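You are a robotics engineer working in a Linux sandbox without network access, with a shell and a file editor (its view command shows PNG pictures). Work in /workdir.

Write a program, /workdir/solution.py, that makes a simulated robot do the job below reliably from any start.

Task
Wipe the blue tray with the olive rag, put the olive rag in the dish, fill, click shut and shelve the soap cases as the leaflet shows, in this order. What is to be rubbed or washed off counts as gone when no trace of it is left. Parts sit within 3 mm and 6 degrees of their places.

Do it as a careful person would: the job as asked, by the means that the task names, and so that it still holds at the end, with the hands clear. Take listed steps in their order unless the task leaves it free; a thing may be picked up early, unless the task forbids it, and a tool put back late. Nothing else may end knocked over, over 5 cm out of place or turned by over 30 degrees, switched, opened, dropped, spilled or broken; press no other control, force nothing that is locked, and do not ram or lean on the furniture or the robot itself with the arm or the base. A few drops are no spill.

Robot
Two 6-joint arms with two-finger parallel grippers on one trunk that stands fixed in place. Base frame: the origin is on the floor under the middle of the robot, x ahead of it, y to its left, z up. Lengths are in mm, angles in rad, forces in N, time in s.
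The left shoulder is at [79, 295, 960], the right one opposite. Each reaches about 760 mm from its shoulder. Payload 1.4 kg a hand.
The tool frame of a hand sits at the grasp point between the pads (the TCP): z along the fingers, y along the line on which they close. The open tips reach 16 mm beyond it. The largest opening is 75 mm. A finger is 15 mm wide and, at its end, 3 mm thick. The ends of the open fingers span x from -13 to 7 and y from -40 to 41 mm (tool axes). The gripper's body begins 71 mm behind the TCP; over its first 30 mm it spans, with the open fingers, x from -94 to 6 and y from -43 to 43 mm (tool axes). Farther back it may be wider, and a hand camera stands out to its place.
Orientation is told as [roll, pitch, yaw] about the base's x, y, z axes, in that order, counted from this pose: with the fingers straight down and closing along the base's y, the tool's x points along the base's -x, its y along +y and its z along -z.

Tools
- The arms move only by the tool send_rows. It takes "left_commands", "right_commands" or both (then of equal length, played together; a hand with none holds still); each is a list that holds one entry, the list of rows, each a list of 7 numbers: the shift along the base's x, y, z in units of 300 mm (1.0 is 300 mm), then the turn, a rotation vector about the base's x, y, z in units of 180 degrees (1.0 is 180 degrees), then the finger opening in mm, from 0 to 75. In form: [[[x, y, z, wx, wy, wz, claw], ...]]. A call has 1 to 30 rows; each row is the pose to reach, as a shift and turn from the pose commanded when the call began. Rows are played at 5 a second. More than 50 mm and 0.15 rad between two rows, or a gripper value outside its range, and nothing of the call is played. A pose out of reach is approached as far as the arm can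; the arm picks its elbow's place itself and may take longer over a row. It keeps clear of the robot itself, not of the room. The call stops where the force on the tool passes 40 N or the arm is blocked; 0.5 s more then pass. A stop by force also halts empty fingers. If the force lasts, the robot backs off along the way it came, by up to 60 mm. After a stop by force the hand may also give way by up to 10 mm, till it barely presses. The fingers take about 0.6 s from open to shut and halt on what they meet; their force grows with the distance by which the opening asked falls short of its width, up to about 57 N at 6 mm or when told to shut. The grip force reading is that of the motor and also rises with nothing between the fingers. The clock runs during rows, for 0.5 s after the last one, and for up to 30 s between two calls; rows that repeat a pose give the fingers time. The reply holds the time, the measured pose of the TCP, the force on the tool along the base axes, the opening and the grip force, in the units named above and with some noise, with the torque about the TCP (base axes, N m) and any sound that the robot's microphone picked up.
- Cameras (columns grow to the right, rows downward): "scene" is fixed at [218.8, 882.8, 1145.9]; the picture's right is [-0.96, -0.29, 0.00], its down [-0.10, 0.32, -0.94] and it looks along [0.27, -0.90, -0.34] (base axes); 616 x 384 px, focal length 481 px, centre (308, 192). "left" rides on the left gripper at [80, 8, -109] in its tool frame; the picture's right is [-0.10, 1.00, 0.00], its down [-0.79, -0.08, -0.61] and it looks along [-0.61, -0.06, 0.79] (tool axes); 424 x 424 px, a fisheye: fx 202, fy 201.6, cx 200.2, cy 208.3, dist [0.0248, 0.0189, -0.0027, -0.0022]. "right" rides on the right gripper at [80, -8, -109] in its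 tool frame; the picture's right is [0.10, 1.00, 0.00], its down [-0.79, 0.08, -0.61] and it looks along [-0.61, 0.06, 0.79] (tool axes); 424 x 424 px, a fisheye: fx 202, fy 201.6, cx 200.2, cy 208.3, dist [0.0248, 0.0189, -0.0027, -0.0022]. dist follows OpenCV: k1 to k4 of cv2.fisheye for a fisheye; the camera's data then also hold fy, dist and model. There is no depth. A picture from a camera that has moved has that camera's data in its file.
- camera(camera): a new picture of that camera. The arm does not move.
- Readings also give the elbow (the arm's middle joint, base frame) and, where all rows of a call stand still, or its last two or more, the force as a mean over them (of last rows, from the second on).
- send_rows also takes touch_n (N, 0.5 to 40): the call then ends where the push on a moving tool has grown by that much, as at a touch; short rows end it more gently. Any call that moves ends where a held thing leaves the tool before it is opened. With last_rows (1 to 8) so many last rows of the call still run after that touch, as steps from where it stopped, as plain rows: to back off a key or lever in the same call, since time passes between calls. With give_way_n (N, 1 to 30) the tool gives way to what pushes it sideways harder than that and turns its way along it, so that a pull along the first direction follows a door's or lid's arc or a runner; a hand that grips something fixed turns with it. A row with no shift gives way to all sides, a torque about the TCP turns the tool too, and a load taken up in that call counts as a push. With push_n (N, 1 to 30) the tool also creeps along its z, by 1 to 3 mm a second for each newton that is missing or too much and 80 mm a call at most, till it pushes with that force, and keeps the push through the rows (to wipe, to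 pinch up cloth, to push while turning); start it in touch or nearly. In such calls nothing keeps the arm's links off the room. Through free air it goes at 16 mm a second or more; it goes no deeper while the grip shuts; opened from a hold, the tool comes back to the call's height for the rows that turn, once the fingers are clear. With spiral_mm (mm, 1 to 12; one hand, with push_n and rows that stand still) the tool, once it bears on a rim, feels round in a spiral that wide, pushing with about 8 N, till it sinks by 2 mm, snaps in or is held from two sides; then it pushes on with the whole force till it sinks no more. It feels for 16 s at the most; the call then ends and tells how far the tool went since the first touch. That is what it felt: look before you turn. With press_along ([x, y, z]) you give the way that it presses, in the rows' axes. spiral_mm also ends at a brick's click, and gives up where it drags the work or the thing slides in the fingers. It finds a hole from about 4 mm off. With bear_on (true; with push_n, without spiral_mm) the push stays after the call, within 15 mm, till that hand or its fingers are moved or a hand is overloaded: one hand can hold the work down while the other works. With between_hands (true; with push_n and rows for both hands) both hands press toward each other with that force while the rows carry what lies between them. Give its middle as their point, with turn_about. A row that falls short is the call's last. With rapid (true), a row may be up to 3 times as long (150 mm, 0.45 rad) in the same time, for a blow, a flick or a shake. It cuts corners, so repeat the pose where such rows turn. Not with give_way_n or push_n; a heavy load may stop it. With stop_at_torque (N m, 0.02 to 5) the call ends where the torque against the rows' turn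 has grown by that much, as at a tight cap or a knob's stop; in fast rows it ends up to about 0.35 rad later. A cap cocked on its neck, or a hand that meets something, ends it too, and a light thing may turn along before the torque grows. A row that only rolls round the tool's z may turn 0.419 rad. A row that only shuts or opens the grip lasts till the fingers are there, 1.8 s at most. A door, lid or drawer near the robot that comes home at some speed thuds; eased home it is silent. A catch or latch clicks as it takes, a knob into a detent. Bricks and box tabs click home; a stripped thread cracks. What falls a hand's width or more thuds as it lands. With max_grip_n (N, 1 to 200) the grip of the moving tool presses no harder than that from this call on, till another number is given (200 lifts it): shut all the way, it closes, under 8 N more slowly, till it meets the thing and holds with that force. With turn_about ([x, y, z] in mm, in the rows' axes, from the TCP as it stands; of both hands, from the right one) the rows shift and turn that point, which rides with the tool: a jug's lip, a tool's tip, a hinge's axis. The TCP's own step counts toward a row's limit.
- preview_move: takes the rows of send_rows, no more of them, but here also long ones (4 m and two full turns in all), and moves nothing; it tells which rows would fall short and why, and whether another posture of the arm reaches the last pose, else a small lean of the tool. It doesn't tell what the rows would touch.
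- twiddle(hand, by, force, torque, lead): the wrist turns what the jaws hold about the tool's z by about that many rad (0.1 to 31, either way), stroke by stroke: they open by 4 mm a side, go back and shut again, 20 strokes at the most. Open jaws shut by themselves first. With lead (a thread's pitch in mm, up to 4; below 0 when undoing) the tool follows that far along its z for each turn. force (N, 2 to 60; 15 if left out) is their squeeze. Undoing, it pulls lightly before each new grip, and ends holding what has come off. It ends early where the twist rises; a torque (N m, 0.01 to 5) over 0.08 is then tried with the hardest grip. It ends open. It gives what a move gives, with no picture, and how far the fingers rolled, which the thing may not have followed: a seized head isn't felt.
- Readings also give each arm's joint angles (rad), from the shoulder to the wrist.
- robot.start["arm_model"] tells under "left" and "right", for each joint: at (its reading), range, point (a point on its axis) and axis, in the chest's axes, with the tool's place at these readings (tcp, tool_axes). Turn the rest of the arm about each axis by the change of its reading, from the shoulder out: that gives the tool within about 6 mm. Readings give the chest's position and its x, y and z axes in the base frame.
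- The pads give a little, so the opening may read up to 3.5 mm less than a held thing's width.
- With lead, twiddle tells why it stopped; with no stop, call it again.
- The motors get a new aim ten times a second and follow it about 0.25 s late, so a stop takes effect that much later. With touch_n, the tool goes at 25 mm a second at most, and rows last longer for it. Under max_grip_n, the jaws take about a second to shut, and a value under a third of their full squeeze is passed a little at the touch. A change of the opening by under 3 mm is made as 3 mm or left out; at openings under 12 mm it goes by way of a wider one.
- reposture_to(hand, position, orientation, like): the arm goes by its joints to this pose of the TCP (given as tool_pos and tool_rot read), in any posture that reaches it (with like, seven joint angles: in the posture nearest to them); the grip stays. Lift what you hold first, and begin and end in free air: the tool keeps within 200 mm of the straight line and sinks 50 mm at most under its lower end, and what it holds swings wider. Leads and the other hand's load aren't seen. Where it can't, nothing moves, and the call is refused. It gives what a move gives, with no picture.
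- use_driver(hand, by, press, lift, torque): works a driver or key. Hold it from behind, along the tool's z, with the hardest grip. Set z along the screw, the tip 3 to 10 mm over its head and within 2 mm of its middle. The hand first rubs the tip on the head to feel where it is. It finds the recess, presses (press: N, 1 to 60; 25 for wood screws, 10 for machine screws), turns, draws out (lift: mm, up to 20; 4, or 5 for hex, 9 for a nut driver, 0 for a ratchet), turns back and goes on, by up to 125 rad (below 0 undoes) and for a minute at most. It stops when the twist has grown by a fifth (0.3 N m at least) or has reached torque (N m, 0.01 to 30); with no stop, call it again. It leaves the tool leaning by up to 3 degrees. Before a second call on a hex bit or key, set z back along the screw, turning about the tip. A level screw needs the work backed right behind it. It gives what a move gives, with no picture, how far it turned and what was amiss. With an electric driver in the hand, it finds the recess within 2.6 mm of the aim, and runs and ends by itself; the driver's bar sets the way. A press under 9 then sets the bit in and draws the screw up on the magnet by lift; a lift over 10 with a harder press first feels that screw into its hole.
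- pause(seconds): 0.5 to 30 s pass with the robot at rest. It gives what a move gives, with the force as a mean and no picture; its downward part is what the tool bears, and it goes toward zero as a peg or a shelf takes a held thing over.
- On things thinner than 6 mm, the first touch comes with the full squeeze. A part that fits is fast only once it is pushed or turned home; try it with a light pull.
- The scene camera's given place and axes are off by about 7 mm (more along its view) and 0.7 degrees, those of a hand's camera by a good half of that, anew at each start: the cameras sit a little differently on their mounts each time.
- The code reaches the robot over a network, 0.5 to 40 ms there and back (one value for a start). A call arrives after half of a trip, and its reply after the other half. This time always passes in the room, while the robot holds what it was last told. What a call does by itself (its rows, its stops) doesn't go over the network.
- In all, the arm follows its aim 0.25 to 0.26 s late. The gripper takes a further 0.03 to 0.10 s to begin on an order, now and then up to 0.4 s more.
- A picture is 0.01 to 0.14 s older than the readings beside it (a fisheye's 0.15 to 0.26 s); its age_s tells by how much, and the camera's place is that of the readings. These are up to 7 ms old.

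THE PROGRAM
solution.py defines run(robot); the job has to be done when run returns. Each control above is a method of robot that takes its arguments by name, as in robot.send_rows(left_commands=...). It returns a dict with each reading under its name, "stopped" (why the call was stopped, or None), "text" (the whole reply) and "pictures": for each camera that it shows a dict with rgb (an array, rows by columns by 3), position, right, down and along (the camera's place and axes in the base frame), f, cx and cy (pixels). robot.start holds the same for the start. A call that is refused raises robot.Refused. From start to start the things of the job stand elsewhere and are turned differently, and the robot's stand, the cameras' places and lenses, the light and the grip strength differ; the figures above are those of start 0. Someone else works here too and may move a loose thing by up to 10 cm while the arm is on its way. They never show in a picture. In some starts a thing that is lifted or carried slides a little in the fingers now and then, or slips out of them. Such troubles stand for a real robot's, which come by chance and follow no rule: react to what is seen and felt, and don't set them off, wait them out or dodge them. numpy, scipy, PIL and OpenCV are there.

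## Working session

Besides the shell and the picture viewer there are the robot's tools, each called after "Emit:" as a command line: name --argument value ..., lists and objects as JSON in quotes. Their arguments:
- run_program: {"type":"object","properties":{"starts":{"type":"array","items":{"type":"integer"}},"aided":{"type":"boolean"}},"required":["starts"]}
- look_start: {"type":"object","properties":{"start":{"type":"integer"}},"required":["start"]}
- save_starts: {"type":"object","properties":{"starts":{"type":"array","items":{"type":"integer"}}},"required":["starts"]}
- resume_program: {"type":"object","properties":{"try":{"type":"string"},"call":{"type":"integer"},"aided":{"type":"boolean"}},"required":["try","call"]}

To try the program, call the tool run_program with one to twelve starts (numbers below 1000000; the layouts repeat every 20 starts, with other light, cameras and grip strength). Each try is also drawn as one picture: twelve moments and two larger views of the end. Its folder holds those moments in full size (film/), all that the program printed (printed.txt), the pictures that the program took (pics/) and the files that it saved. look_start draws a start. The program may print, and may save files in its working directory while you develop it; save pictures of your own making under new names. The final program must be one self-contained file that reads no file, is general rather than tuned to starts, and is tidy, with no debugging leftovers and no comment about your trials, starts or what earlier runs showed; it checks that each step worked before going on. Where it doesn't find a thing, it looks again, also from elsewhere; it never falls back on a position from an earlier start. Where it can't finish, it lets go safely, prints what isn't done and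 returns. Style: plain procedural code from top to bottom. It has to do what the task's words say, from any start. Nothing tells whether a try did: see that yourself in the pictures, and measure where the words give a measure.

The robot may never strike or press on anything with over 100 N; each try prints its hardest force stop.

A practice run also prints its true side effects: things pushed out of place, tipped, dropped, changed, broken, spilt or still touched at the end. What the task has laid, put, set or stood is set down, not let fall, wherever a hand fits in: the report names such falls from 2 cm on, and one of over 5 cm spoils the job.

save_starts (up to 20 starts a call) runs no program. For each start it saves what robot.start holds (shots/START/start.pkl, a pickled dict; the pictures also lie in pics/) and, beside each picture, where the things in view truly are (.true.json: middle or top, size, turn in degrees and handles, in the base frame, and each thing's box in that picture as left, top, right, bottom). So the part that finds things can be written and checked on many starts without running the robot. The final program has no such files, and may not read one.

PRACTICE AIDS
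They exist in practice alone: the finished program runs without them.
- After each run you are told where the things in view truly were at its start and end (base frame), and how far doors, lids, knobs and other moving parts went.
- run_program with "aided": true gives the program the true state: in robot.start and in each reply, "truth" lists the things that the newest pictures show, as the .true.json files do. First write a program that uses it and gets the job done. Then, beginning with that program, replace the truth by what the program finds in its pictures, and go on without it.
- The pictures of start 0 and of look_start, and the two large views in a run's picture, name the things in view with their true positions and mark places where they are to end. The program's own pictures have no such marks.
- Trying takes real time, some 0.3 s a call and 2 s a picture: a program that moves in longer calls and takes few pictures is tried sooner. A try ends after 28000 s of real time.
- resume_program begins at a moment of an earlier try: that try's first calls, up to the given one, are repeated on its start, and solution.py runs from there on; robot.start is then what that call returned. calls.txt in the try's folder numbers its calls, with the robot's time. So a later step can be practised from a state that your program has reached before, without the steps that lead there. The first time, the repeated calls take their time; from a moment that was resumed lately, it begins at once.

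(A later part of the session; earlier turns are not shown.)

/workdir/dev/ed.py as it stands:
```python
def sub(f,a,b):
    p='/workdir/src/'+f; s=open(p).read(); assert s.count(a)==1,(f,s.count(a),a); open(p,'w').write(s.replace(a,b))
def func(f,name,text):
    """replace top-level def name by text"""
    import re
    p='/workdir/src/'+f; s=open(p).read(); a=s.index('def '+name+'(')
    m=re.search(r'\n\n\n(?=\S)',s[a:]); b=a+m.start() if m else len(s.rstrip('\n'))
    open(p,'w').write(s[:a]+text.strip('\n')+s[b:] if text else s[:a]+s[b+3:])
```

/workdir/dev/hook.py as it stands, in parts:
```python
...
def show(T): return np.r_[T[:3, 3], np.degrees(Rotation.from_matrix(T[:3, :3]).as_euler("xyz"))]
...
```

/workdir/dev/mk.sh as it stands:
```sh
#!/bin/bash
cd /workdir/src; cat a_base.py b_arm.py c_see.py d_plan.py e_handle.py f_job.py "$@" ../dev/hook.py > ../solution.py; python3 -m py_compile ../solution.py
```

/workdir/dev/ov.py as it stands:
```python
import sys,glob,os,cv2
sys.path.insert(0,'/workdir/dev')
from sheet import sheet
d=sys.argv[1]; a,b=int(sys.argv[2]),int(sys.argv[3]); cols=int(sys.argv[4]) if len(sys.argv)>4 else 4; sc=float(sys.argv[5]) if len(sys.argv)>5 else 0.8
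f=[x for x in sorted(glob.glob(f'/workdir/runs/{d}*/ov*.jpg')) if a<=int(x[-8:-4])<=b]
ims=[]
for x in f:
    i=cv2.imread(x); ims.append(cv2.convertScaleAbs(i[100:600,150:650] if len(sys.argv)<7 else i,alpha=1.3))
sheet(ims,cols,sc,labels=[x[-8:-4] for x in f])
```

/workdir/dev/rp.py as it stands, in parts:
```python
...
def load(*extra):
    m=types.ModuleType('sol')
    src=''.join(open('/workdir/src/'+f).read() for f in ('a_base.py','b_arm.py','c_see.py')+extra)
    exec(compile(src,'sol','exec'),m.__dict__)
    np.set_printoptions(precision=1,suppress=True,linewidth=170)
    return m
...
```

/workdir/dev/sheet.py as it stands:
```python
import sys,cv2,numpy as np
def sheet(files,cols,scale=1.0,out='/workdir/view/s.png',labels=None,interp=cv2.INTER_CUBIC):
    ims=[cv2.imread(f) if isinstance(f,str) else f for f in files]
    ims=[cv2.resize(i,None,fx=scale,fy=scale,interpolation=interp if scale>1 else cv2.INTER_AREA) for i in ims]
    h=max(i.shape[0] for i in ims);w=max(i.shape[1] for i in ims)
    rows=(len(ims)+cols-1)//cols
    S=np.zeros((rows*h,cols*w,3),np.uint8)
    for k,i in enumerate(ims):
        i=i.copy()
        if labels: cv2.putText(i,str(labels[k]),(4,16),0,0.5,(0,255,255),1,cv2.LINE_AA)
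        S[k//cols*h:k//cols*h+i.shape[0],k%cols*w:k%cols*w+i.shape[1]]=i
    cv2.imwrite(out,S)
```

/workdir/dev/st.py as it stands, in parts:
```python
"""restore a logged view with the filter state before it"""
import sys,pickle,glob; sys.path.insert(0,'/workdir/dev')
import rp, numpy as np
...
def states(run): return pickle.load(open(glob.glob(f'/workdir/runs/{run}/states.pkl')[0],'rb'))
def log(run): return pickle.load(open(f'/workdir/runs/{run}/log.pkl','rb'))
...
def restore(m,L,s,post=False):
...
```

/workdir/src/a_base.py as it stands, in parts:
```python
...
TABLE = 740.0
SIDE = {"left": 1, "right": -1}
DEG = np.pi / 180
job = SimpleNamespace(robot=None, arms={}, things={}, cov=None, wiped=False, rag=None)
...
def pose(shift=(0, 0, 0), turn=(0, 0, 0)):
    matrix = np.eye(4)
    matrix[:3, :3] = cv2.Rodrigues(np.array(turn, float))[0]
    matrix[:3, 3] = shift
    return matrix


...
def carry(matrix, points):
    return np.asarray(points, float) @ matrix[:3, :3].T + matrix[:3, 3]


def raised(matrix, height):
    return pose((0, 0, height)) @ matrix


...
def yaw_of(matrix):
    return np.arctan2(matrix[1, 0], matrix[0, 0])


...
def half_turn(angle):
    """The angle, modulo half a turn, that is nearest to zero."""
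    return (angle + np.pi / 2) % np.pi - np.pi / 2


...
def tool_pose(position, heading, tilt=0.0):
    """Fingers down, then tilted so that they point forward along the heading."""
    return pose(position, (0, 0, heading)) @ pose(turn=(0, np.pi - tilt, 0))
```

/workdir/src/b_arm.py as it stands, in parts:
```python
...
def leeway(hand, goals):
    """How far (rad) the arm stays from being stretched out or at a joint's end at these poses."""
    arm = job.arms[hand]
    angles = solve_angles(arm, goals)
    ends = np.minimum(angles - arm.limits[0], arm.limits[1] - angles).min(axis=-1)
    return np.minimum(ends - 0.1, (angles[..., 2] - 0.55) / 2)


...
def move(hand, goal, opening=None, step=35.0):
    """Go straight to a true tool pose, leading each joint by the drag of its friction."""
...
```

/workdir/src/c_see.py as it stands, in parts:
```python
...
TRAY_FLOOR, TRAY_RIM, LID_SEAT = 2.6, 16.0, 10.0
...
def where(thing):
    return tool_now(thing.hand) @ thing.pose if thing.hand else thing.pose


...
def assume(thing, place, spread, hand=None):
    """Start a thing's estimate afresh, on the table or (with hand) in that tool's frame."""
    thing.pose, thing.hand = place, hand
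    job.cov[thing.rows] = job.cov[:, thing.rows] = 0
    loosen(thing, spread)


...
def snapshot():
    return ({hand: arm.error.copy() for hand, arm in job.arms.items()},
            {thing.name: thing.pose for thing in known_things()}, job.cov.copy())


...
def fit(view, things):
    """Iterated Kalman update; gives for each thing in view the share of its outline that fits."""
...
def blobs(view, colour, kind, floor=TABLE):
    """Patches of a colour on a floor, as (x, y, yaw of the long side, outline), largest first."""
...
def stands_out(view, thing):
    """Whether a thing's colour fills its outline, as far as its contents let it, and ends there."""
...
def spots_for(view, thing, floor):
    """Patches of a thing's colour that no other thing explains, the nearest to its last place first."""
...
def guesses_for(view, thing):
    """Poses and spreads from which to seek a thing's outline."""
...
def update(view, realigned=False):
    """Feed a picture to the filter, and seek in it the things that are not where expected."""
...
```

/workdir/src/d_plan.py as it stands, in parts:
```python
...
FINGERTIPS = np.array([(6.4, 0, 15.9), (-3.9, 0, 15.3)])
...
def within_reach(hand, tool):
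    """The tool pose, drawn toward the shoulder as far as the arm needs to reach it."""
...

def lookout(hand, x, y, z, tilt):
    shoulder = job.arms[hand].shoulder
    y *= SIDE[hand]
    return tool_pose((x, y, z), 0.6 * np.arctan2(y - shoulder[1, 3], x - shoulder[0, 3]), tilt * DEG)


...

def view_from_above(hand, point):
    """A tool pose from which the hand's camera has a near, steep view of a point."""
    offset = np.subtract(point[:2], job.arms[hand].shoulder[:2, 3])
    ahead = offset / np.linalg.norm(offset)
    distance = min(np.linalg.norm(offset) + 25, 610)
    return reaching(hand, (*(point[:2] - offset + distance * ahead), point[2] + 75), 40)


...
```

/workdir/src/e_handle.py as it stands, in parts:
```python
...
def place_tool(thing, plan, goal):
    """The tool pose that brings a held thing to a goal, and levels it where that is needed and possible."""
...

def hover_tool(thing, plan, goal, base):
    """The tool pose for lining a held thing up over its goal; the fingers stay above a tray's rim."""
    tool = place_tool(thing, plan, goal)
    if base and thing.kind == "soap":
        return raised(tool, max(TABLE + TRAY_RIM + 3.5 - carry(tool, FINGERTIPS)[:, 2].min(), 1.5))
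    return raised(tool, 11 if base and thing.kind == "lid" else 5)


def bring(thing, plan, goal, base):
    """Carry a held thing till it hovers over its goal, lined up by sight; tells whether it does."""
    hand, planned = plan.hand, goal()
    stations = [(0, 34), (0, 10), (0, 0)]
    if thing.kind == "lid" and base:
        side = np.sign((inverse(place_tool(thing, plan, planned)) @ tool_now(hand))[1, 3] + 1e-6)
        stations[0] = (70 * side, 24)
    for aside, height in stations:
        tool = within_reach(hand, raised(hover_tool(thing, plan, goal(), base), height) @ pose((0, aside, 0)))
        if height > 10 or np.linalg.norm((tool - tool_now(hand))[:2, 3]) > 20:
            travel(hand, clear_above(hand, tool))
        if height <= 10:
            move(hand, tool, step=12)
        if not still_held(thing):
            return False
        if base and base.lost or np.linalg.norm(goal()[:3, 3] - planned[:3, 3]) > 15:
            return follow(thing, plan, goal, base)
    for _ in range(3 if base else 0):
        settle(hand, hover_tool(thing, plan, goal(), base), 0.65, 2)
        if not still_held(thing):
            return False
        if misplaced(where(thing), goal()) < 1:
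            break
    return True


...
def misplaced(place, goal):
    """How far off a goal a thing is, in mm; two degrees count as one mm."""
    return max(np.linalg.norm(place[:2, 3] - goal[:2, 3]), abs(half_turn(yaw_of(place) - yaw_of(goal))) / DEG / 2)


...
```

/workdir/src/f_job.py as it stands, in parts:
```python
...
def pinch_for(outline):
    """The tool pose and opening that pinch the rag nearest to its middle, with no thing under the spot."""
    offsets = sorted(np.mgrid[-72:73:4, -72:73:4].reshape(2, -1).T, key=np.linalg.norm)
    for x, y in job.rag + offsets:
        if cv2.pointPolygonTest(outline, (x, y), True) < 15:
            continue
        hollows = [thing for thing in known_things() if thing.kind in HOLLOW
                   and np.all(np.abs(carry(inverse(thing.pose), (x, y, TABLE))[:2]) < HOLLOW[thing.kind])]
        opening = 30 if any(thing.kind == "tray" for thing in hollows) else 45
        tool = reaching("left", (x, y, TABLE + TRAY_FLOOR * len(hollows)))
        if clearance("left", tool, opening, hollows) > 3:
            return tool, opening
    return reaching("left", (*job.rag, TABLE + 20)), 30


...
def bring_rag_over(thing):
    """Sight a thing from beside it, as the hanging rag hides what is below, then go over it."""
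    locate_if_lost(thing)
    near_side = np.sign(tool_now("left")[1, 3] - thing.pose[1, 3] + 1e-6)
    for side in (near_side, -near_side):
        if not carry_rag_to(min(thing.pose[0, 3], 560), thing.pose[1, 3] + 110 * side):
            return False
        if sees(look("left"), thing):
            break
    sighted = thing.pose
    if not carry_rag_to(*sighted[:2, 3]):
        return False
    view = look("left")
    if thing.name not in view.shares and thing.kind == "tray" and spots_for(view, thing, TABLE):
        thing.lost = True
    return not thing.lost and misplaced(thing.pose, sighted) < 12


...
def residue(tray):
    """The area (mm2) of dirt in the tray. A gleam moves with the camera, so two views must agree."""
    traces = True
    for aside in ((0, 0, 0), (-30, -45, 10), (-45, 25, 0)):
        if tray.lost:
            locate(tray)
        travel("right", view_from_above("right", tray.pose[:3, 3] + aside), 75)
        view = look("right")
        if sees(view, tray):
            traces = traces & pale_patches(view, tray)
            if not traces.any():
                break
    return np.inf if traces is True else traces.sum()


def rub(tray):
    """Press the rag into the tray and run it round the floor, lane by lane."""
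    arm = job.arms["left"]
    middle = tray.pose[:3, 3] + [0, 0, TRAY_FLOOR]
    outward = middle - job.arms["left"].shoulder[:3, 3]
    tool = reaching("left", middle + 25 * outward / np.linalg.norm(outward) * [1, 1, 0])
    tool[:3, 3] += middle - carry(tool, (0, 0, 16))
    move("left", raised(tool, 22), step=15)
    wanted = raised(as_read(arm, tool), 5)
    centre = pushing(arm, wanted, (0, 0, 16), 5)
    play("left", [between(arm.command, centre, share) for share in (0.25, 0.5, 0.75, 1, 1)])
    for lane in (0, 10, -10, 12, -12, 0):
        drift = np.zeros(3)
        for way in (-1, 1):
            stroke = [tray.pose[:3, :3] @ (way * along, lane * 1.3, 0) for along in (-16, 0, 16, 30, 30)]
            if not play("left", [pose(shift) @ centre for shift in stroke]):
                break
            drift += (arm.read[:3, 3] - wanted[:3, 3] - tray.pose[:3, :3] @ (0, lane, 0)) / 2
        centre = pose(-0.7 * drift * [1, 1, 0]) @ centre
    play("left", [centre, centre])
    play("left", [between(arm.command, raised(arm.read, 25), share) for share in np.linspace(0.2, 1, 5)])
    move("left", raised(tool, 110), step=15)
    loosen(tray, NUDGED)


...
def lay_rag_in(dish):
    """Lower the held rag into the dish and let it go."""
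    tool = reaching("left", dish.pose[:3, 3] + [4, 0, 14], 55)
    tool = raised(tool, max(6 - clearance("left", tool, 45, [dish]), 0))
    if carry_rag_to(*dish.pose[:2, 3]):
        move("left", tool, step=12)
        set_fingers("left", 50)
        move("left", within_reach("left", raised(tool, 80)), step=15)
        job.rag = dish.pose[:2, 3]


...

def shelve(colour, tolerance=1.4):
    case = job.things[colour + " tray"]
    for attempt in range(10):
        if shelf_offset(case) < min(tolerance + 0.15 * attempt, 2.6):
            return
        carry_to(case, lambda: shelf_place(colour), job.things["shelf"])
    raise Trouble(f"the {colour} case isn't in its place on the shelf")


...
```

```bash
cd /workdir/dev; cat > /tmp/e5.py <<'EOF'
import sys; sys.path.insert(0,'/workdir/dev')
from ed import *
func('e_handle.py','hover_tool','''
def hover_tool(thing, plan, goal, base):
    """The tool pose for lining a held thing up over its goal.

    With a soap the fingers stay above the tray's rim. A short way down is made mostly by
    the shoulder, which also draws the hand in, so it starts a little farther out.
    """
    tool = place_tool(thing, plan, goal)
    if base and thing.kind == "soap":
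        return raised(tool, max(TABLE + TRAY_RIM + 3.5 - carry(tool, FINGERTIPS)[:, 2].min(), 1.5))
    if base and thing.kind == "lid":
        return raised(tool, 11)
    return pose((*1.1 * outward(plan.hand, goal[:3, 3]), 5)) @ tool
''')
sub('e_handle.py','''        if misplaced(where(thing), goal()) < 1:
''','''        if misplaced(where(thing), hover_tool(thing, plan, goal(), base) @ thing.pose) < 1:
''')
func('d_plan.py','reaching','''
def outward(hand, point):
    """The level direction from a hand's shoulder to a point."""
    offset = np.subtract(point[:2], job.arms[hand].shoulder[:2, 3])
    return offset / np.linalg.norm(offset)


def reaching(hand, point, most_tilt=50, along=None):
    """The steepest tool pose that brings the fingertips to a point, if asked rolled to lie along a yaw."""
    heading = np.arctan2(*outward(hand, point)[::-1])
    roll = 0 if along is None else half_turn(heading - along)
    for tilt in range(0, most_tilt + 1, 5):
        tool = tool_pose(point, heading, tilt * DEG) @ pose((0, 0, -16), (0, 0, roll))
        if min(leeway(hand, tool), leeway(hand, raised(tool, 80))) > 0.04:
            break
    return tool
''')
func('d_plan.py','lookout','''
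def lookout(hand, x, y, z, tilt):
    position = (x, y * SIDE[hand], z)
    return tool_pose(position, 0.6 * np.arctan2(*outward(hand, position)[::-1]), tilt * DEG)
''')
func('d_plan.py','view_from_above','''
def view_from_above(hand, point):
    """A tool pose from which the hand's camera has a near, steep view of a point."""
    shoulder = job.arms[hand].shoulder[:2, 3]
    distance = min(np.linalg.norm(point[:2] - shoulder) + 25, 610)
    return reaching(hand, (*(shoulder + distance * outward(hand, point)), point[2] + 75), 40)
''')
sub('f_job.py','''    outward = middle - job.arms["left"].shoulder[:3, 3]
    tool = reaching("left", middle + 25 * outward / np.linalg.norm(outward) * [1, 1, 0])
    tool[:3, 3] += middle - carry(tool, (0, 0, 16))
''','''    tool = reaching("left", middle + (*25 * outward("left", middle), 0), along=yaw_of(tray.pose))
    tool[:3, 3] += middle - carry(tool, (0, 0, 16))
    move("left", within_reach("left", raised(tool, 100)))
''')
sub('f_job.py','''thing.kind == "tray" and spots_for(view, thing, TABLE):''','''thing.kind == "tray" and blobs(view, thing.colour, "tray"):''')
sub('f_job.py','''dish.pose[:3, 3] + [4, 0, 14], 55)''','''dish.pose[:3, 3] + [-8, 0, 14], 55)''')
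sub('f_job.py','def shelve(colour, tolerance=1.4):','def shelve(colour, tolerance=1.5):')
EOF
python3 /tmp/e5.py; ./mk.sh
```

```text
(no output)
```

Emit:
run_program --starts '[13,14,16,17,19,3]' --aided true

```text
start 13: the program ran to its end; ended at 991 s after 855 calls; force stops 0; side effects: none; picture: runs/020_start13/film.png
truly, at the start (base frame, mm): olive rag middle [438.0, 380.0, 745.0], its own corners [[506.0, 455.0, 742.0], [495.0, 307.0, 745.0], [462.0, 303.0, 741.0], [492.0, 444.0, 756.0]], 54% lying open; blue tray middle [456.0, -32.0, 748.0], turned -80.0 degrees; dish top [684.0, 363.0, 744.0], turned -68.0 degrees; white guest soap middle [522.0, -288.0, 750.0], turned -72.0 degrees; pink tray middle [484.0, 80.0, 748.0], turned -68.0 degrees; yellow guest soap middle [509.0, -416.0, 750.0], turned -131.0 degrees; green tray middle [378.0, 188.0, 748.0], turned -84.0 degrees; purple guest soap middle [614.0, -188.0, 750.0], turned -110.0 degrees; patterned lid middle [426.0, -116.0, 752.0], turned -97.0 degrees; patterned lid middle [406.0, -231.0, 752.0], turned -95.0 degrees; patterned lid middle [401.0, -320.0, 752.0], turned -97.0 degrees
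truly, at the end (base frame, mm): olive rag middle [689.0, 360.0, 753.0], its own corners [[754.0, 407.0, 766.0], [743.0, 298.0, 749.0], [711.0, 292.0, 745.0], [747.0, 409.0, 758.0]], 45% lying open; blue tray middle [597.0, 109.0, 784.0], turned -91.0 degrees; dish top [684.0, 363.0, 744.0], turned -68.0 degrees; pink tray middle [595.0, 4.0, 784.0], turned -90.0 degrees; green tray middle [591.0, -101.0, 784.0], turned 90.0 degrees; patterned lid middle [597.0, 109.0, 798.0], turned -91.0 degrees; patterned lid middle [595.0, 4.0, 798.0], turned -90.0 degrees; patterned lid middle [591.0, -101.0, 798.0], turned -91.0 degrees; enamel dish middle [684.0, 363.0, 754.0], turned -68.0 degrees
The job is done.

start 14: the program ran to its end; ended at 984 s after 868 calls; force stops 0; side effects: none; picture: runs/020_start14/film.png
truly, at the start (base frame, mm): olive rag middle [455.0, 378.0, 745.0], its own corners [[522.0, 453.0, 742.0], [512.0, 306.0, 745.0], [479.0, 301.0, 741.0], [508.0, 443.0, 756.0]], 54% lying open; blue tray middle [439.0, -6.0, 748.0], turned -56.0 degrees; dish top [723.0, 347.0, 744.0], turned -91.0 degrees; white guest soap middle [549.0, -276.0, 750.0], turned -72.0 degrees; pink tray middle [468.0, 127.0, 748.0], turned -111.0 degrees; yellow guest soap middle [614.0, -367.0, 750.0], turned -102.0 degrees; green tray middle [533.0, 249.0, 748.0], turned -115.0 degrees; purple guest soap middle [641.0, -286.0, 750.0], turned -91.0 degrees; patterned lid middle [469.0, -141.0, 752.0], turned -96.0 degrees; patterned lid middle [403.0, -221.0, 752.0], turned -92.0 degrees; patterned lid middle [447.0, -370.0, 752.0], turned -122.0 degrees
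truly, at the end (base frame, mm): olive rag middle [730.0, 349.0, 752.0], its own corners [[805.0, 390.0, 767.0], [775.0, 276.0, 749.0], [743.0, 275.0, 749.0], [798.0, 389.0, 756.0]], 50% lying open; blue tray middle [612.0, 109.0, 784.0], turned -90.0 degrees; dish top [723.0, 347.0, 744.0], turned -91.0 degrees; pink tray middle [612.0, 3.0, 784.0], turned -91.0 degrees; green tray middle [610.0, -102.0, 784.0], turned -90.0 degrees; patterned lid middle [612.0, 109.0, 798.0], turned -90.0 degrees; patterned lid middle [612.0, 3.0, 798.0], turned -90.0 degrees; patterned lid middle [610.0, -102.0, 798.0], turned -90.0 degrees
The job is done.

start 16: the program ran to its end; ended at 100 s after 73 calls; force stops 0; side effects: none; picture: runs/020_start16/film.png
truly, at the start (base frame, mm): olive rag middle [453.0, 353.0, 745.0], its own corners [[522.0, 427.0, 742.0], [509.0, 279.0, 745.0], [476.0, 275.0, 741.0], [508.0, 416.0, 756.0]], 54% lying open; blue tray middle [477.0, -32.0, 748.0], turned -121.0 degrees; dish top [722.0, 252.0, 744.0], turned -62.0 degrees; white guest soap middle [597.0, -382.0, 750.0], turned -115.0 degrees; pink tray middle [409.0, 96.0, 748.0], turned -93.0 degrees; yellow guest soap middle [530.0, -276.0, 750.0], turned -136.0 degrees; green tray middle [432.0, 219.0, 748.0], turned -86.0 degrees; purple guest soap middle [675.0, -284.0, 750.0], turned -70.0 degrees; patterned lid middle [488.0, -127.0, 752.0], turned -92.0 degrees; patterned lid middle [386.0, -236.0, 752.0], turned -101.0 degrees; patterned lid middle [395.0, -352.0, 752.0], turned -130.0 degrees
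truly, at the end (base frame, mm): olive rag middle [453.0, 353.0, 745.0], its own corners [[522.0, 427.0, 742.0], [509.0, 279.0, 745.0], [476.0, 275.0, 741.0], [508.0, 416.0, 756.0]], 54% lying open; blue tray middle [477.0, -32.0, 748.0], turned -121.0 degrees; dish top [722.0, 252.0, 744.0], turned -62.0 degrees; white guest soap middle [597.0, -382.0, 750.0], turned -115.0 degrees; pink tray middle [409.0, 96.0, 748.0], turned -93.0 degrees; yellow guest soap middle [530.0, -276.0, 750.0], turned -136.0 degrees; green tray middle [432.0, 219.0, 748.0], turned -86.0 degrees; purple guest soap middle [675.0, -284.0, 750.0], turned -70.0 degrees; patterned lid middle [488.0, -127.0, 752.0], turned -92.0 degrees; patterned lid middle [386.0, -236.0, 752.0], turned -101.0 degrees; patterned lid middle [395.0, -352.0, 752.0], turned -130.0 degrees
Stopped: the lid 3 can't be found. Not done: look the table over; wipe the blue tray; put the olive rag in the dish; fill the blue case; fill the pink case; fill the green case; click the blue case shut; click the pink case shut; click the green case shut; shelve the blue case; shelve the pink case; shelve the green case; check the result.

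start 17: the program ran to its end; ended at 1094 s after 1026 calls; force stops 0; side effects: none; picture: runs/020_start17/film.png
truly, at the start (base frame, mm): olive rag middle [422.0, 363.0, 745.0], its own corners [[488.0, 440.0, 742.0], [481.0, 292.0, 745.0], [448.0, 287.0, 741.0], [474.0, 429.0, 756.0]], 54% lying open; blue tray middle [490.0, -32.0, 748.0], turned -108.0 degrees; dish top [587.0, 314.0, 744.0], turned -95.0 degrees; white guest soap middle [533.0, -276.0, 750.0], turned -88.0 degrees; pink tray middle [374.0, 91.0, 748.0], turned -96.0 degrees; yellow guest soap middle [616.0, -386.0, 750.0], turned -86.0 degrees; green tray middle [378.0, 212.0, 748.0], turned -47.0 degrees; purple guest soap middle [680.0, -278.0, 750.0], turned -97.0 degrees; patterned lid middle [413.0, -127.0, 752.0], turned -95.0 degrees; patterned lid middle [417.0, -243.0, 752.0], turned -93.0 degrees; patterned lid middle [388.0, -345.0, 752.0], turned -95.0 degrees; enamel dish middle [587.0, 314.0, 754.0], turned -95.0 degrees
truly, at the end (base frame, mm): olive rag middle [581.0, 303.0, 756.0], its own corners [[645.0, 354.0, 769.0], [616.0, 227.0, 748.0], [591.0, 232.0, 745.0], [637.0, 340.0, 787.0]], 40% lying open; blue tray middle [488.0, -33.0, 748.0], turned -105.0 degrees; dish top [587.0, 314.0, 744.0], turned -95.0 degrees; white guest soap middle [488.0, -33.0, 753.0], turned -106.0 degrees; pink tray middle [369.0, 92.0, 748.0], turned -96.0 degrees; yellow guest soap middle [368.0, 92.0, 753.0], turned -96.0 degrees; green tray middle [379.0, 2.0, 748.0], turned -105.0 degrees; purple guest soap middle [379.0, 3.0, 753.0], turned -106.0 degrees; patterned lid middle [464.0, -113.0, 752.0], turned -104.0 degrees; patterned lid middle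 [417.0, -243.0, 752.0], turned -93.0 degrees; patterned lid middle [388.0, -345.0, 752.0], turned -95.0 degrees; enamel dish middle [587.0, 314.0, 754.0], turned -95.0 degrees
Stopped: the blue case doesn't click shut. Not done: click the blue case shut; click the pink case shut; click the green case shut; shelve the blue case; shelve the pink case; shelve the green case; check the result.

start 19: the program ran to its end; ended at 918 s after 758 calls; force stops 1, the hardest at 40 N; side effects: none; picture: runs/020_start19/film.png
truly, at the start (base frame, mm): olive rag middle [419.0, 381.0, 745.0], its own corners [[486.0, 457.0, 742.0], [476.0, 309.0, 745.0], [443.0, 304.0, 741.0], [472.0, 446.0, 756.0]], 54% lying open; blue tray middle [379.0, -17.0, 748.0], turned -74.0 degrees; dish top [586.0, 330.0, 744.0], turned -90.0 degrees; white guest soap middle [505.0, -255.0, 750.0], turned -52.0 degrees; pink tray middle [403.0, 137.0, 748.0], turned -79.0 degrees; yellow guest soap middle [512.0, -427.0, 750.0], turned -63.0 degrees; green tray middle [406.0, 247.0, 748.0], turned -63.0 degrees; purple guest soap middle [647.0, -212.0, 750.0], turned -83.0 degrees; patterned lid middle [428.0, -113.0, 752.0], turned -107.0 degrees; patterned lid middle [383.0, -207.0, 752.0], turned -91.0 degrees; patterned lid middle [360.0, -318.0, 752.0], turned -102.0 degrees; enamel dish middle [586.0, 330.0, 754.0], turned -90.0 degrees
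truly, at the end (base frame, mm): olive rag middle [584.0, 326.0, 753.0], its own corners [[667.0, 374.0, 749.0], [628.0, 255.0, 752.0], [597.0, 252.0, 752.0], [651.0, 365.0, 757.0]], 48% lying open; blue tray middle [393.0, -11.0, 748.0], turned -72.0 degrees; dish top [586.0, 330.0, 744.0], turned -90.0 degrees; pink tray middle [465.0, -253.0, 748.0], turned -135.0 degrees; green tray middle [495.0, -393.0, 748.0], turned -150.0 degrees; purple guest soap middle [494.0, -393.0, 753.0], turned -147.0 degrees; patterned lid middle [393.0, -11.0, 762.0], turned -72.0 degrees; patterned lid middle [465.0, -253.0, 762.0], turned -135.0 degrees; patterned lid middle [360.0, -318.0, 752.0], turned -102.0 degrees; enamel dish middle [586.0, 330.0, 754.0], turned -90.0 degrees
Stopped: the pink tray can't be found. Not done: click the pink case shut; click the green case shut; shelve the blue case; shelve the pink case; shelve the green case; check the result.

start 3: the program ran to its end; ended at 893 s after 794 calls; force stops 0; side effects: none; picture: runs/020_start3/film.png
truly, at the start (base frame, mm): olive rag middle [372.0, 436.0, 745.0], its own corners [[430.0, 518.0, 742.0], [437.0, 370.0, 745.0], [405.0, 362.0, 741.0], [417.0, 506.0, 756.0]], 54% lying open; blue tray middle [394.0, 49.0, 748.0], turned -100.0 degrees; dish top [635.0, 442.0, 744.0], turned -79.0 degrees; white guest soap middle [650.0, -244.0, 750.0], turned -103.0 degrees; pink tray middle [427.0, 161.0, 748.0], turned -86.0 degrees; yellow guest soap middle [537.0, -211.0, 750.0], turned -95.0 degrees; green tray middle [435.0, 313.0, 748.0], turned -66.0 degrees; purple guest soap middle [649.0, -124.0, 750.0], turned -82.0 degrees; patterned lid middle [419.0, -46.0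, 752.0], turned -85.0 degrees; patterned lid middle [399.0, -150.0, 752.0], turned -60.0 degrees; patterned lid middle [415.0, -247.0, 752.0], turned -81.0 degrees
truly, at the end (base frame, mm): olive rag middle [642.0, 443.0, 752.0], its own corners [[704.0, 512.0, 760.0], [708.0, 391.0, 749.0], [672.0, 375.0, 745.0], [694.0, 501.0, 758.0]], 50% lying open; blue tray middle [561.0, 187.0, 784.0], turned -84.0 degrees; dish top [635.0, 442.0, 744.0], turned -79.0 degrees; pink tray middle [573.0, 83.0, 784.0], turned -84.0 degrees; green tray middle [583.0, -22.0, 784.0], turned -83.0 degrees; patterned lid middle [561.0, 187.0, 798.0], turned -83.0 degrees; patterned lid middle [573.0, 83.0, 798.0], turned -84.0 degrees; patterned lid middle [583.0, -22.0, 798.0], turned -83.0 degrees; enamel dish middle [635.0, 442.0, 754.0], turned -79.0 degrees
The job is done.
```

```bash
cd /workdir; python3 dev/dig.py 020 | sed -E 's/h\(-?[0-9]{2,}\.[0-9],-?[0-9.]+\) //g' | cut -c1-1500
```

```text
020_start3 rag res0 J@96:shelf(12,2,-0,p0) J@100:dish(5,-14,-0,p0) dishT |FIb s- ws:R30 J@146:white s(-4,-0,-4,p18) s(4.1,0.2) ws:L10 s(1.0,0.3) |FIp s- pt:L10 ys:R25 s(-0.6,3.1) ys:L10 s(1.2,1.9) |FIg s- gt:L40 J@352:purple (14,4,0,p-0) J@358:lid 1(-17,-99,0,p0) J@370:lid 1(-13,1,-0,p-0) J@370:lid 2(68,80,0,p-0) J@370:lid 3(-13,-4,-0,p-0) J@373:green t(-8,-9,0,p-0) J@373:purple (-13,-7,-0,p-0) ps:R35 s(-0.7,-1.2) |CLb |FIb s(1.0,0.3) l2:L10 g1.6 !15N |CLp |FIp s(1.2,1.9) l1:R25 g1.4 !13N |CLg |FIg s(-0.7,-1.2) l3:R10 g1.4 !17N |SHb bt:L10 J@592:shelf(10,6,0,p-0) J@619:shelf(-8,-0,-0,p-0) h(-0.0,0.3) |SHp pt:L20 J@622:shelf(-3,-6,-0,p0) J@640:shelf(10,2,0,p0) J@662:shelf(-7,2,0,p-0) h(0.7,1.0) |SHg gt:R30 h(-2.3,-0.1) gt:R35 h(-1.0,0.6) |CHECK dishT |SHb h(-0.0,0.4) |SHp h(0.4,1.2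) |SHg h(-1.0,0.6) end@794 cpu49
020_start13 rag res0 dishT |FIb s- ws:R10 s(1.0,-0.1) |FIp s- ys:R25 s(-1.3,-0.5) |FIg s- gt:L10 DRAG@212 <221 send_rows stopped in row 4 (right hand): the held thing left the> s- DRAG@225 J@234:purple (11,-7,0,p-0) s- DRAG@234 J@246:purple (34,120,0,p-0) s- DRAG@246 J@256:purple (12,18,0,p0) s- ps:R15 s(-0.5,-0.9) |CLb |FIb s(1.0,-0.1) l1:R10 g1.5 !16N |CLp |FIp s(-1.3,-0.5) l2:R25 g4.5 g5.7 g5.9 g6.9 g6.0 PUT_ASIDE@515 |FIp s(-1.3,-0.5) l2:L10 g1.6 !16N |CLg |FIg s(-0.5,-0.9) l3:R10 g1.6 !16N |SHb bt:L25 h(1.3,-0.7) |SHp pt:L35 h(0.7,-0.5) |SHg gt:R25 h(-1.5,-0.6) |CHECK dishT |SHb h(1.3,-0.8) |SHp h(0.6,-0.5) |SHg h(-1.5,-0.6) end@855 cpu47
020_start14 rag J@81:blue tr(20,2,-0,p0) res0 dishT |FIb s- ws:R10 s(1.3,0.5) |FIp s- pt:L10 ys:R20 s(-1.9,-1.2) ys:L10 <231 send_rows stopped in row 5 (left hand): the held thing left the > MISS@238 s(-3.0,2.9) ys:L10 s(0.9,-0.5) |FIg s- gt:L10 ps:R25 <352 send_rows stopped in row 11 (right hand): the held thing left th> DROP@360 J@363:purple (-52,-160,-0,p0) s- ps:R10 s(6.4,2.1) ps:L10 s(1.4,0.0) |CLb |FIb s(1.3,0.5) l1:R10 g5.3 g1.6 !16N |CLp |FIp s(0.9,-0.5) l2:R10 g1.4 !14N |CLg |FIg s(1.4,0.0) l3:R10 g1.2 !14N |SHb bt:L30 h(-1.0,0.2) |SHp pt:L40 h(-0.8,-0.2) |SHg gt:R30 h(-3.4,0.1) gt:R30 h(-0.8,-0.1) |CHECK dishT |SHb h(-1.0,0.2) |SHp h(-0.9,-0.1) |SHg h(-1.0,-0.1) end@868 cpu39
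020_start16 end@73 cpu12
020_start17 rag res0 dishT |FIb s- ws:R10 s(-0.0,0.0) |FIp s- ys:R25 s(-1.8,-2.2) ys:L10 <202 send_rows stopped in row 5 (left hand): the held thing left the > MISS@209 s(-3.9,-1.5) ys:L10 <227 send_rows stopped in row 5 (left hand): the held thing left the > MISS@234 s(-6.3,2.3) ys:L10 s(-1.0,-0.1) |FIg s- gt:L10 ps:R35 s(-0.3,1.0) |CLb |FIb s(0.0,-0.0) l1:R10 J@409:lid 1(2,-0,0,p-7) J@419:lid 1(1,0,-0,p-6) g26.6 PUT_ASIDE@446 |FIb s(0.0,0.0) l1:R10 J@501:lid 1(4,0,-0,p-13) g26.6 PUT_ASIDE@528 |FIb s(0.0,0.0) l1:R10 J@571:lid 1(1,-0,-0,p-5) J@581:lid 1(3,0,-0,p-10) g26.4 PUT_ASIDE@608 |FIb s(0.0,-0.0) l1:R10 J@663:lid 1(2,0,-0,p-10) g26.9 PUT_ASIDE@690 |FIb s(1.0,0.3) l1:R10 J@745:lid 1(2,-0,-0,p-7) J@755:lid 1(1,0,0,p-6) g26.6 PUT_ASIDE@772 |FIb s(1.0,0.3) l1:R10 J@824:lid 1(3,0,-0,p-13) g26.7 PUT_ASIDE@851 |FIb s(0.0,0.0) l1:R10 J@894:lid 1(3,0,0,p-10) g26.4 PUT_ASIDE@931 |FIb s(0.0,0.0) l1:R10 J@984:lid 1(4,-0,-1,p-15) g26.5 PUT_ASIDE@1012 end@1026 cpu53
020_start19 rag J@79:blue tr(13,1,0,p-0) res0 dishT |FIb s- ws:R10 J@133:white s(-4,-0,-1,p29) J@153:white s(3,0,3,p-30) s(5.4,-2.8) ws:L10 s(1.3,0.6) |FIp s- ys:R25 s(-2.0,0.4) ys:L10 s(0.2,1.0) |FIg s- gt:R45 ps:R30 s(-0.5,-0.9) |CLb |FIb s(1.3,0.6) l1:R10 g5.8 g1.5 !18N |CLp |FIp s(0.2,1.0) l2:R25 !1N g0.5 <501 send_rows stopped in row 3 (right hand): the force on the tool p> NOSNAP@503 J@510:lid 2(2,-0,11,p-6) FOLLOW@510 J@514:lid 2(-0,0,4,p6) PUT_ASIDE@517 DROP@528 l2:R10 l2:R10 l2:R10 l2:R10 J@707:lid 2(20,-14,0,p-0) J@742:lid 2(-10,10,0,p0) end@758 cpu59
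```

```bash
cd /workdir; head -14 runs/020_start16/trace.txt | cut -c1-260; tail -12 runs/020_start16/trace.txt | cut -c1-130; python3 dev/ov.py 020_start16 0 28 4 0.45 full
```

```text
   0  > survey
   4   look l   
   7   look l lid1:0.77  JUMP dish:[13.4 -9.6 -0.  -0.   0.  -5.4] blue tray:[-28.4  -8.1  -0.    0.    0.   -4.6] green tray:[-5.3  8.3 -0.   0.   0.  -4.9]
  10   look l lid1:0.72 white:0.71  
  13   look l   
  18   look r bluet:0.78  JUMP white soap:[220.4 -93.7  -0.   -0.   -0.  -15.4]
  21   look r pinkt:0.64  
  24   look r   
  28   look r lid2:0.73  JUMP lid 1:[ -97.7 -114.2    0.    -0.     0.    -8.8]
  29   > locate lid 3
  32    look l   
  35    look l lid2:0.78  
  38    look l lid2:0.73  
  41    look l   
  72  > clear_hands
  73  cpu 12.282052876000002
  73      shelf [605.8 -29.1 740.   -0.   -0.   -2.1]  
  73      dish [725.8 246.7 740.   -0.   -0.  -62.4]  
  73      blue tray [478.7 -35.1 740.   -0.    0.  -31.5]  ('err', array([ 1.7, -3.1]), -0.5)
  73      white soap [ 596.7 -387.8  740.    -0.     0.   -26. ]  ('err', array([-0.3, -5.8]), -1.0)
  73      lid 1 [ 385.7 -238.8  740.    -0.    -0.   -11.7]  ('err', array([-0.3, -2.8]), -0.7)
  73      pink tray [411.3  94.8 740.   -0.    0.   -3.1]  ('err', array([ 2.3, -1.2]), -0.1)
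  73      yellow soap [ 529.6 -280.6  740.    -0.     0.   -46.5]  ('err', array([-0.4, -4.6]), -0.5)
  73      lid 2 [ 488.6 -130.5  740.    -0.    -0.    -2.7]  ('err', array([ 0.6, -3.5]), -0.7)
  73      green tray [435.5 217.4 740.   -0.    0.    3.8]  ('err', array([ 3.5, -1.6]), -0.2)
  73      purple soap [ 675.4 -290.2  740.     0.     0.    18.9]  ('err', array([ 0.4, -6.2]), -1.1)
```

View /workdir/view/s.png

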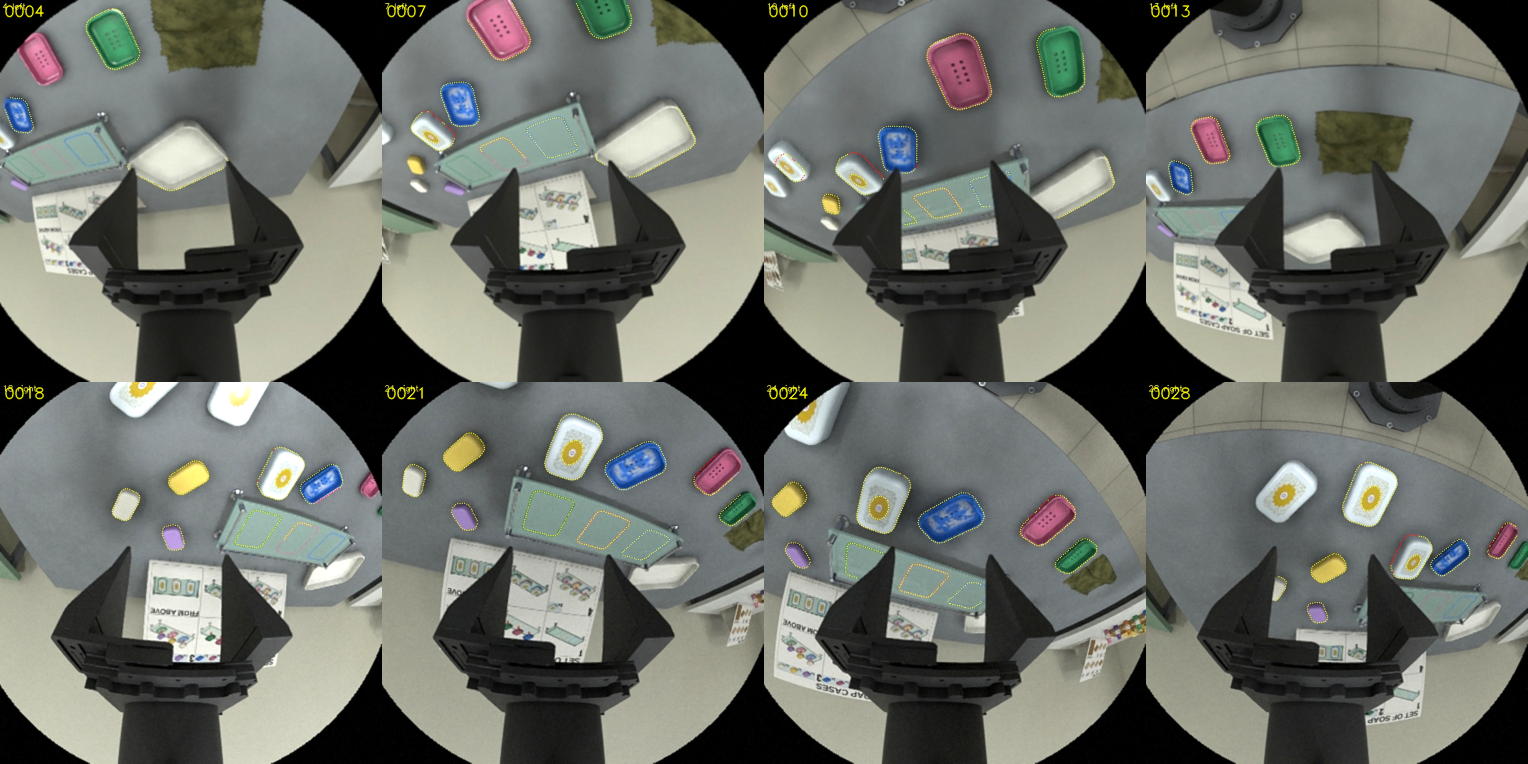

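```bash
cd /workdir/dev; cat > why.py <<'EOF'
"""why.py RUN thing calls : what find() makes of each guess"""
from st import *
m=rp.load('d_plan.py')
run,name=sys.argv[1:3]; L=log(run); S={s[0]:s for s in states(run)}
_f=m.find
def find(view,thing,least):
    if thing.name==name:
        saved,was=m.snapshot(),thing.pose
        print(' least',round(least,2),'blobs',[(round(b[0]),round(b[1]),round(np.degrees(b[2]))) for b in m.blobs(view,thing.parts[0].colour,thing.kind)])
        for g,sp in m.guesses_for(view,thing)[:12]:
            m.assume(thing,g,sp,thing.hand); sh=m.fit(view,[thing]).get(name,0)
            print('  ',rp.show(g),'->',rp.show(thing.pose),round(sh,2),m.stands_out(view,thing)); m.restore(saved); thing.pose=was
    return _f(view,thing,least)
m.find=find
for n in sys.argv[3:]:
    print(n); v=restore(m,L,S[int(n)]); m.update(v); print({k:round(x,2) for k,x in v.shares.items() if k==name})
EOF
python3 why.py 020_start16 "lid 3" 28
```

```text
28
 least 0.68 blobs [(394, -354, -90), (385, -239, 0), (488, -130, 0)]
   [ 394. -354.  740.    0.    0.  -90.] -> [ 393.9 -354.6  740.     0.    -0.   -82.1] 0.28 True
   [ 394. -354.  740.    0.    0.  -70.] -> [ 393.7 -355.3  740.     0.    -0.   -60.8] 0.38 True
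   [ 394. -354.  740.    0.    0. -110.] -> [ 390.7 -355.9  740.    -0.     0.   -97.4] 0.31 True
{}
```

```bash
cd /workdir; awk '$1>=383 && $1<=460' runs/020_start17/trace.txt | sed 's/  */ /g' | cut -c1-170; python3 dev/ov.py 020_start17 395 447 4 0.45 full
```

```text
 385 look r 
 388 look r bluet:0.64 
 397 look r lid1:1.00 bluet:0.69 
 397 < pick True
 397 > press_home lid 1 [right tilt 10 x -2 cost 1 head -6>-16] blue tray
 397 > bring lid 1 [right tilt 10 x -2 cost 1 head -6>-16] blue tray
 400 look r lid1:0.99 
 406 look r lid1:0.99 pinkt:0.75 
 409 look r lid1:1.00 pinkt:0.79 JUMP lid 1:[ 1.6 -0.2 0.2 0. -7.2 0.1]
 419 look r lid1:1.00 pinkt:0.72 JUMP lid 1:[ 0.9 0.3 -0.5 -0.2 -5.8 -0.1]
 429 look r lid1:0.99 pinkt:0.76 
 439 look r lid1:0.99 
 439 < bring True
 439 vs goal [ 2.4 1.4 16.5 -0.5 -13.8 0.2] gap 55.7
 440 > lid_gap lid 1 blue tray
 443 look r lid1:1.00 pinkt:0.76 
 443 < lid_gap 26.61
 443 LID vs seat [ 2.7 1.3 16.2 0.3 -14.1 0.2] F [2.7 2.4 4.2]
 446 look r lid1:0.99 JUMP lid 1:[ 0. -0.2 -4.8 -0.3 -3.4 -0. ]
 446 > put_aside lid 1
 451 look r lid1:1.00 
 452 > let_go lid 1
 458 look r pinkt:0.65 
 458 lies at [ 467.4 -116.4 740. -0. -0. -15.7]
 458 > stage blue tray
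 458 > fill blue 2.30
 458 > soap_offset blue tray
 458 > locate blue tray
```

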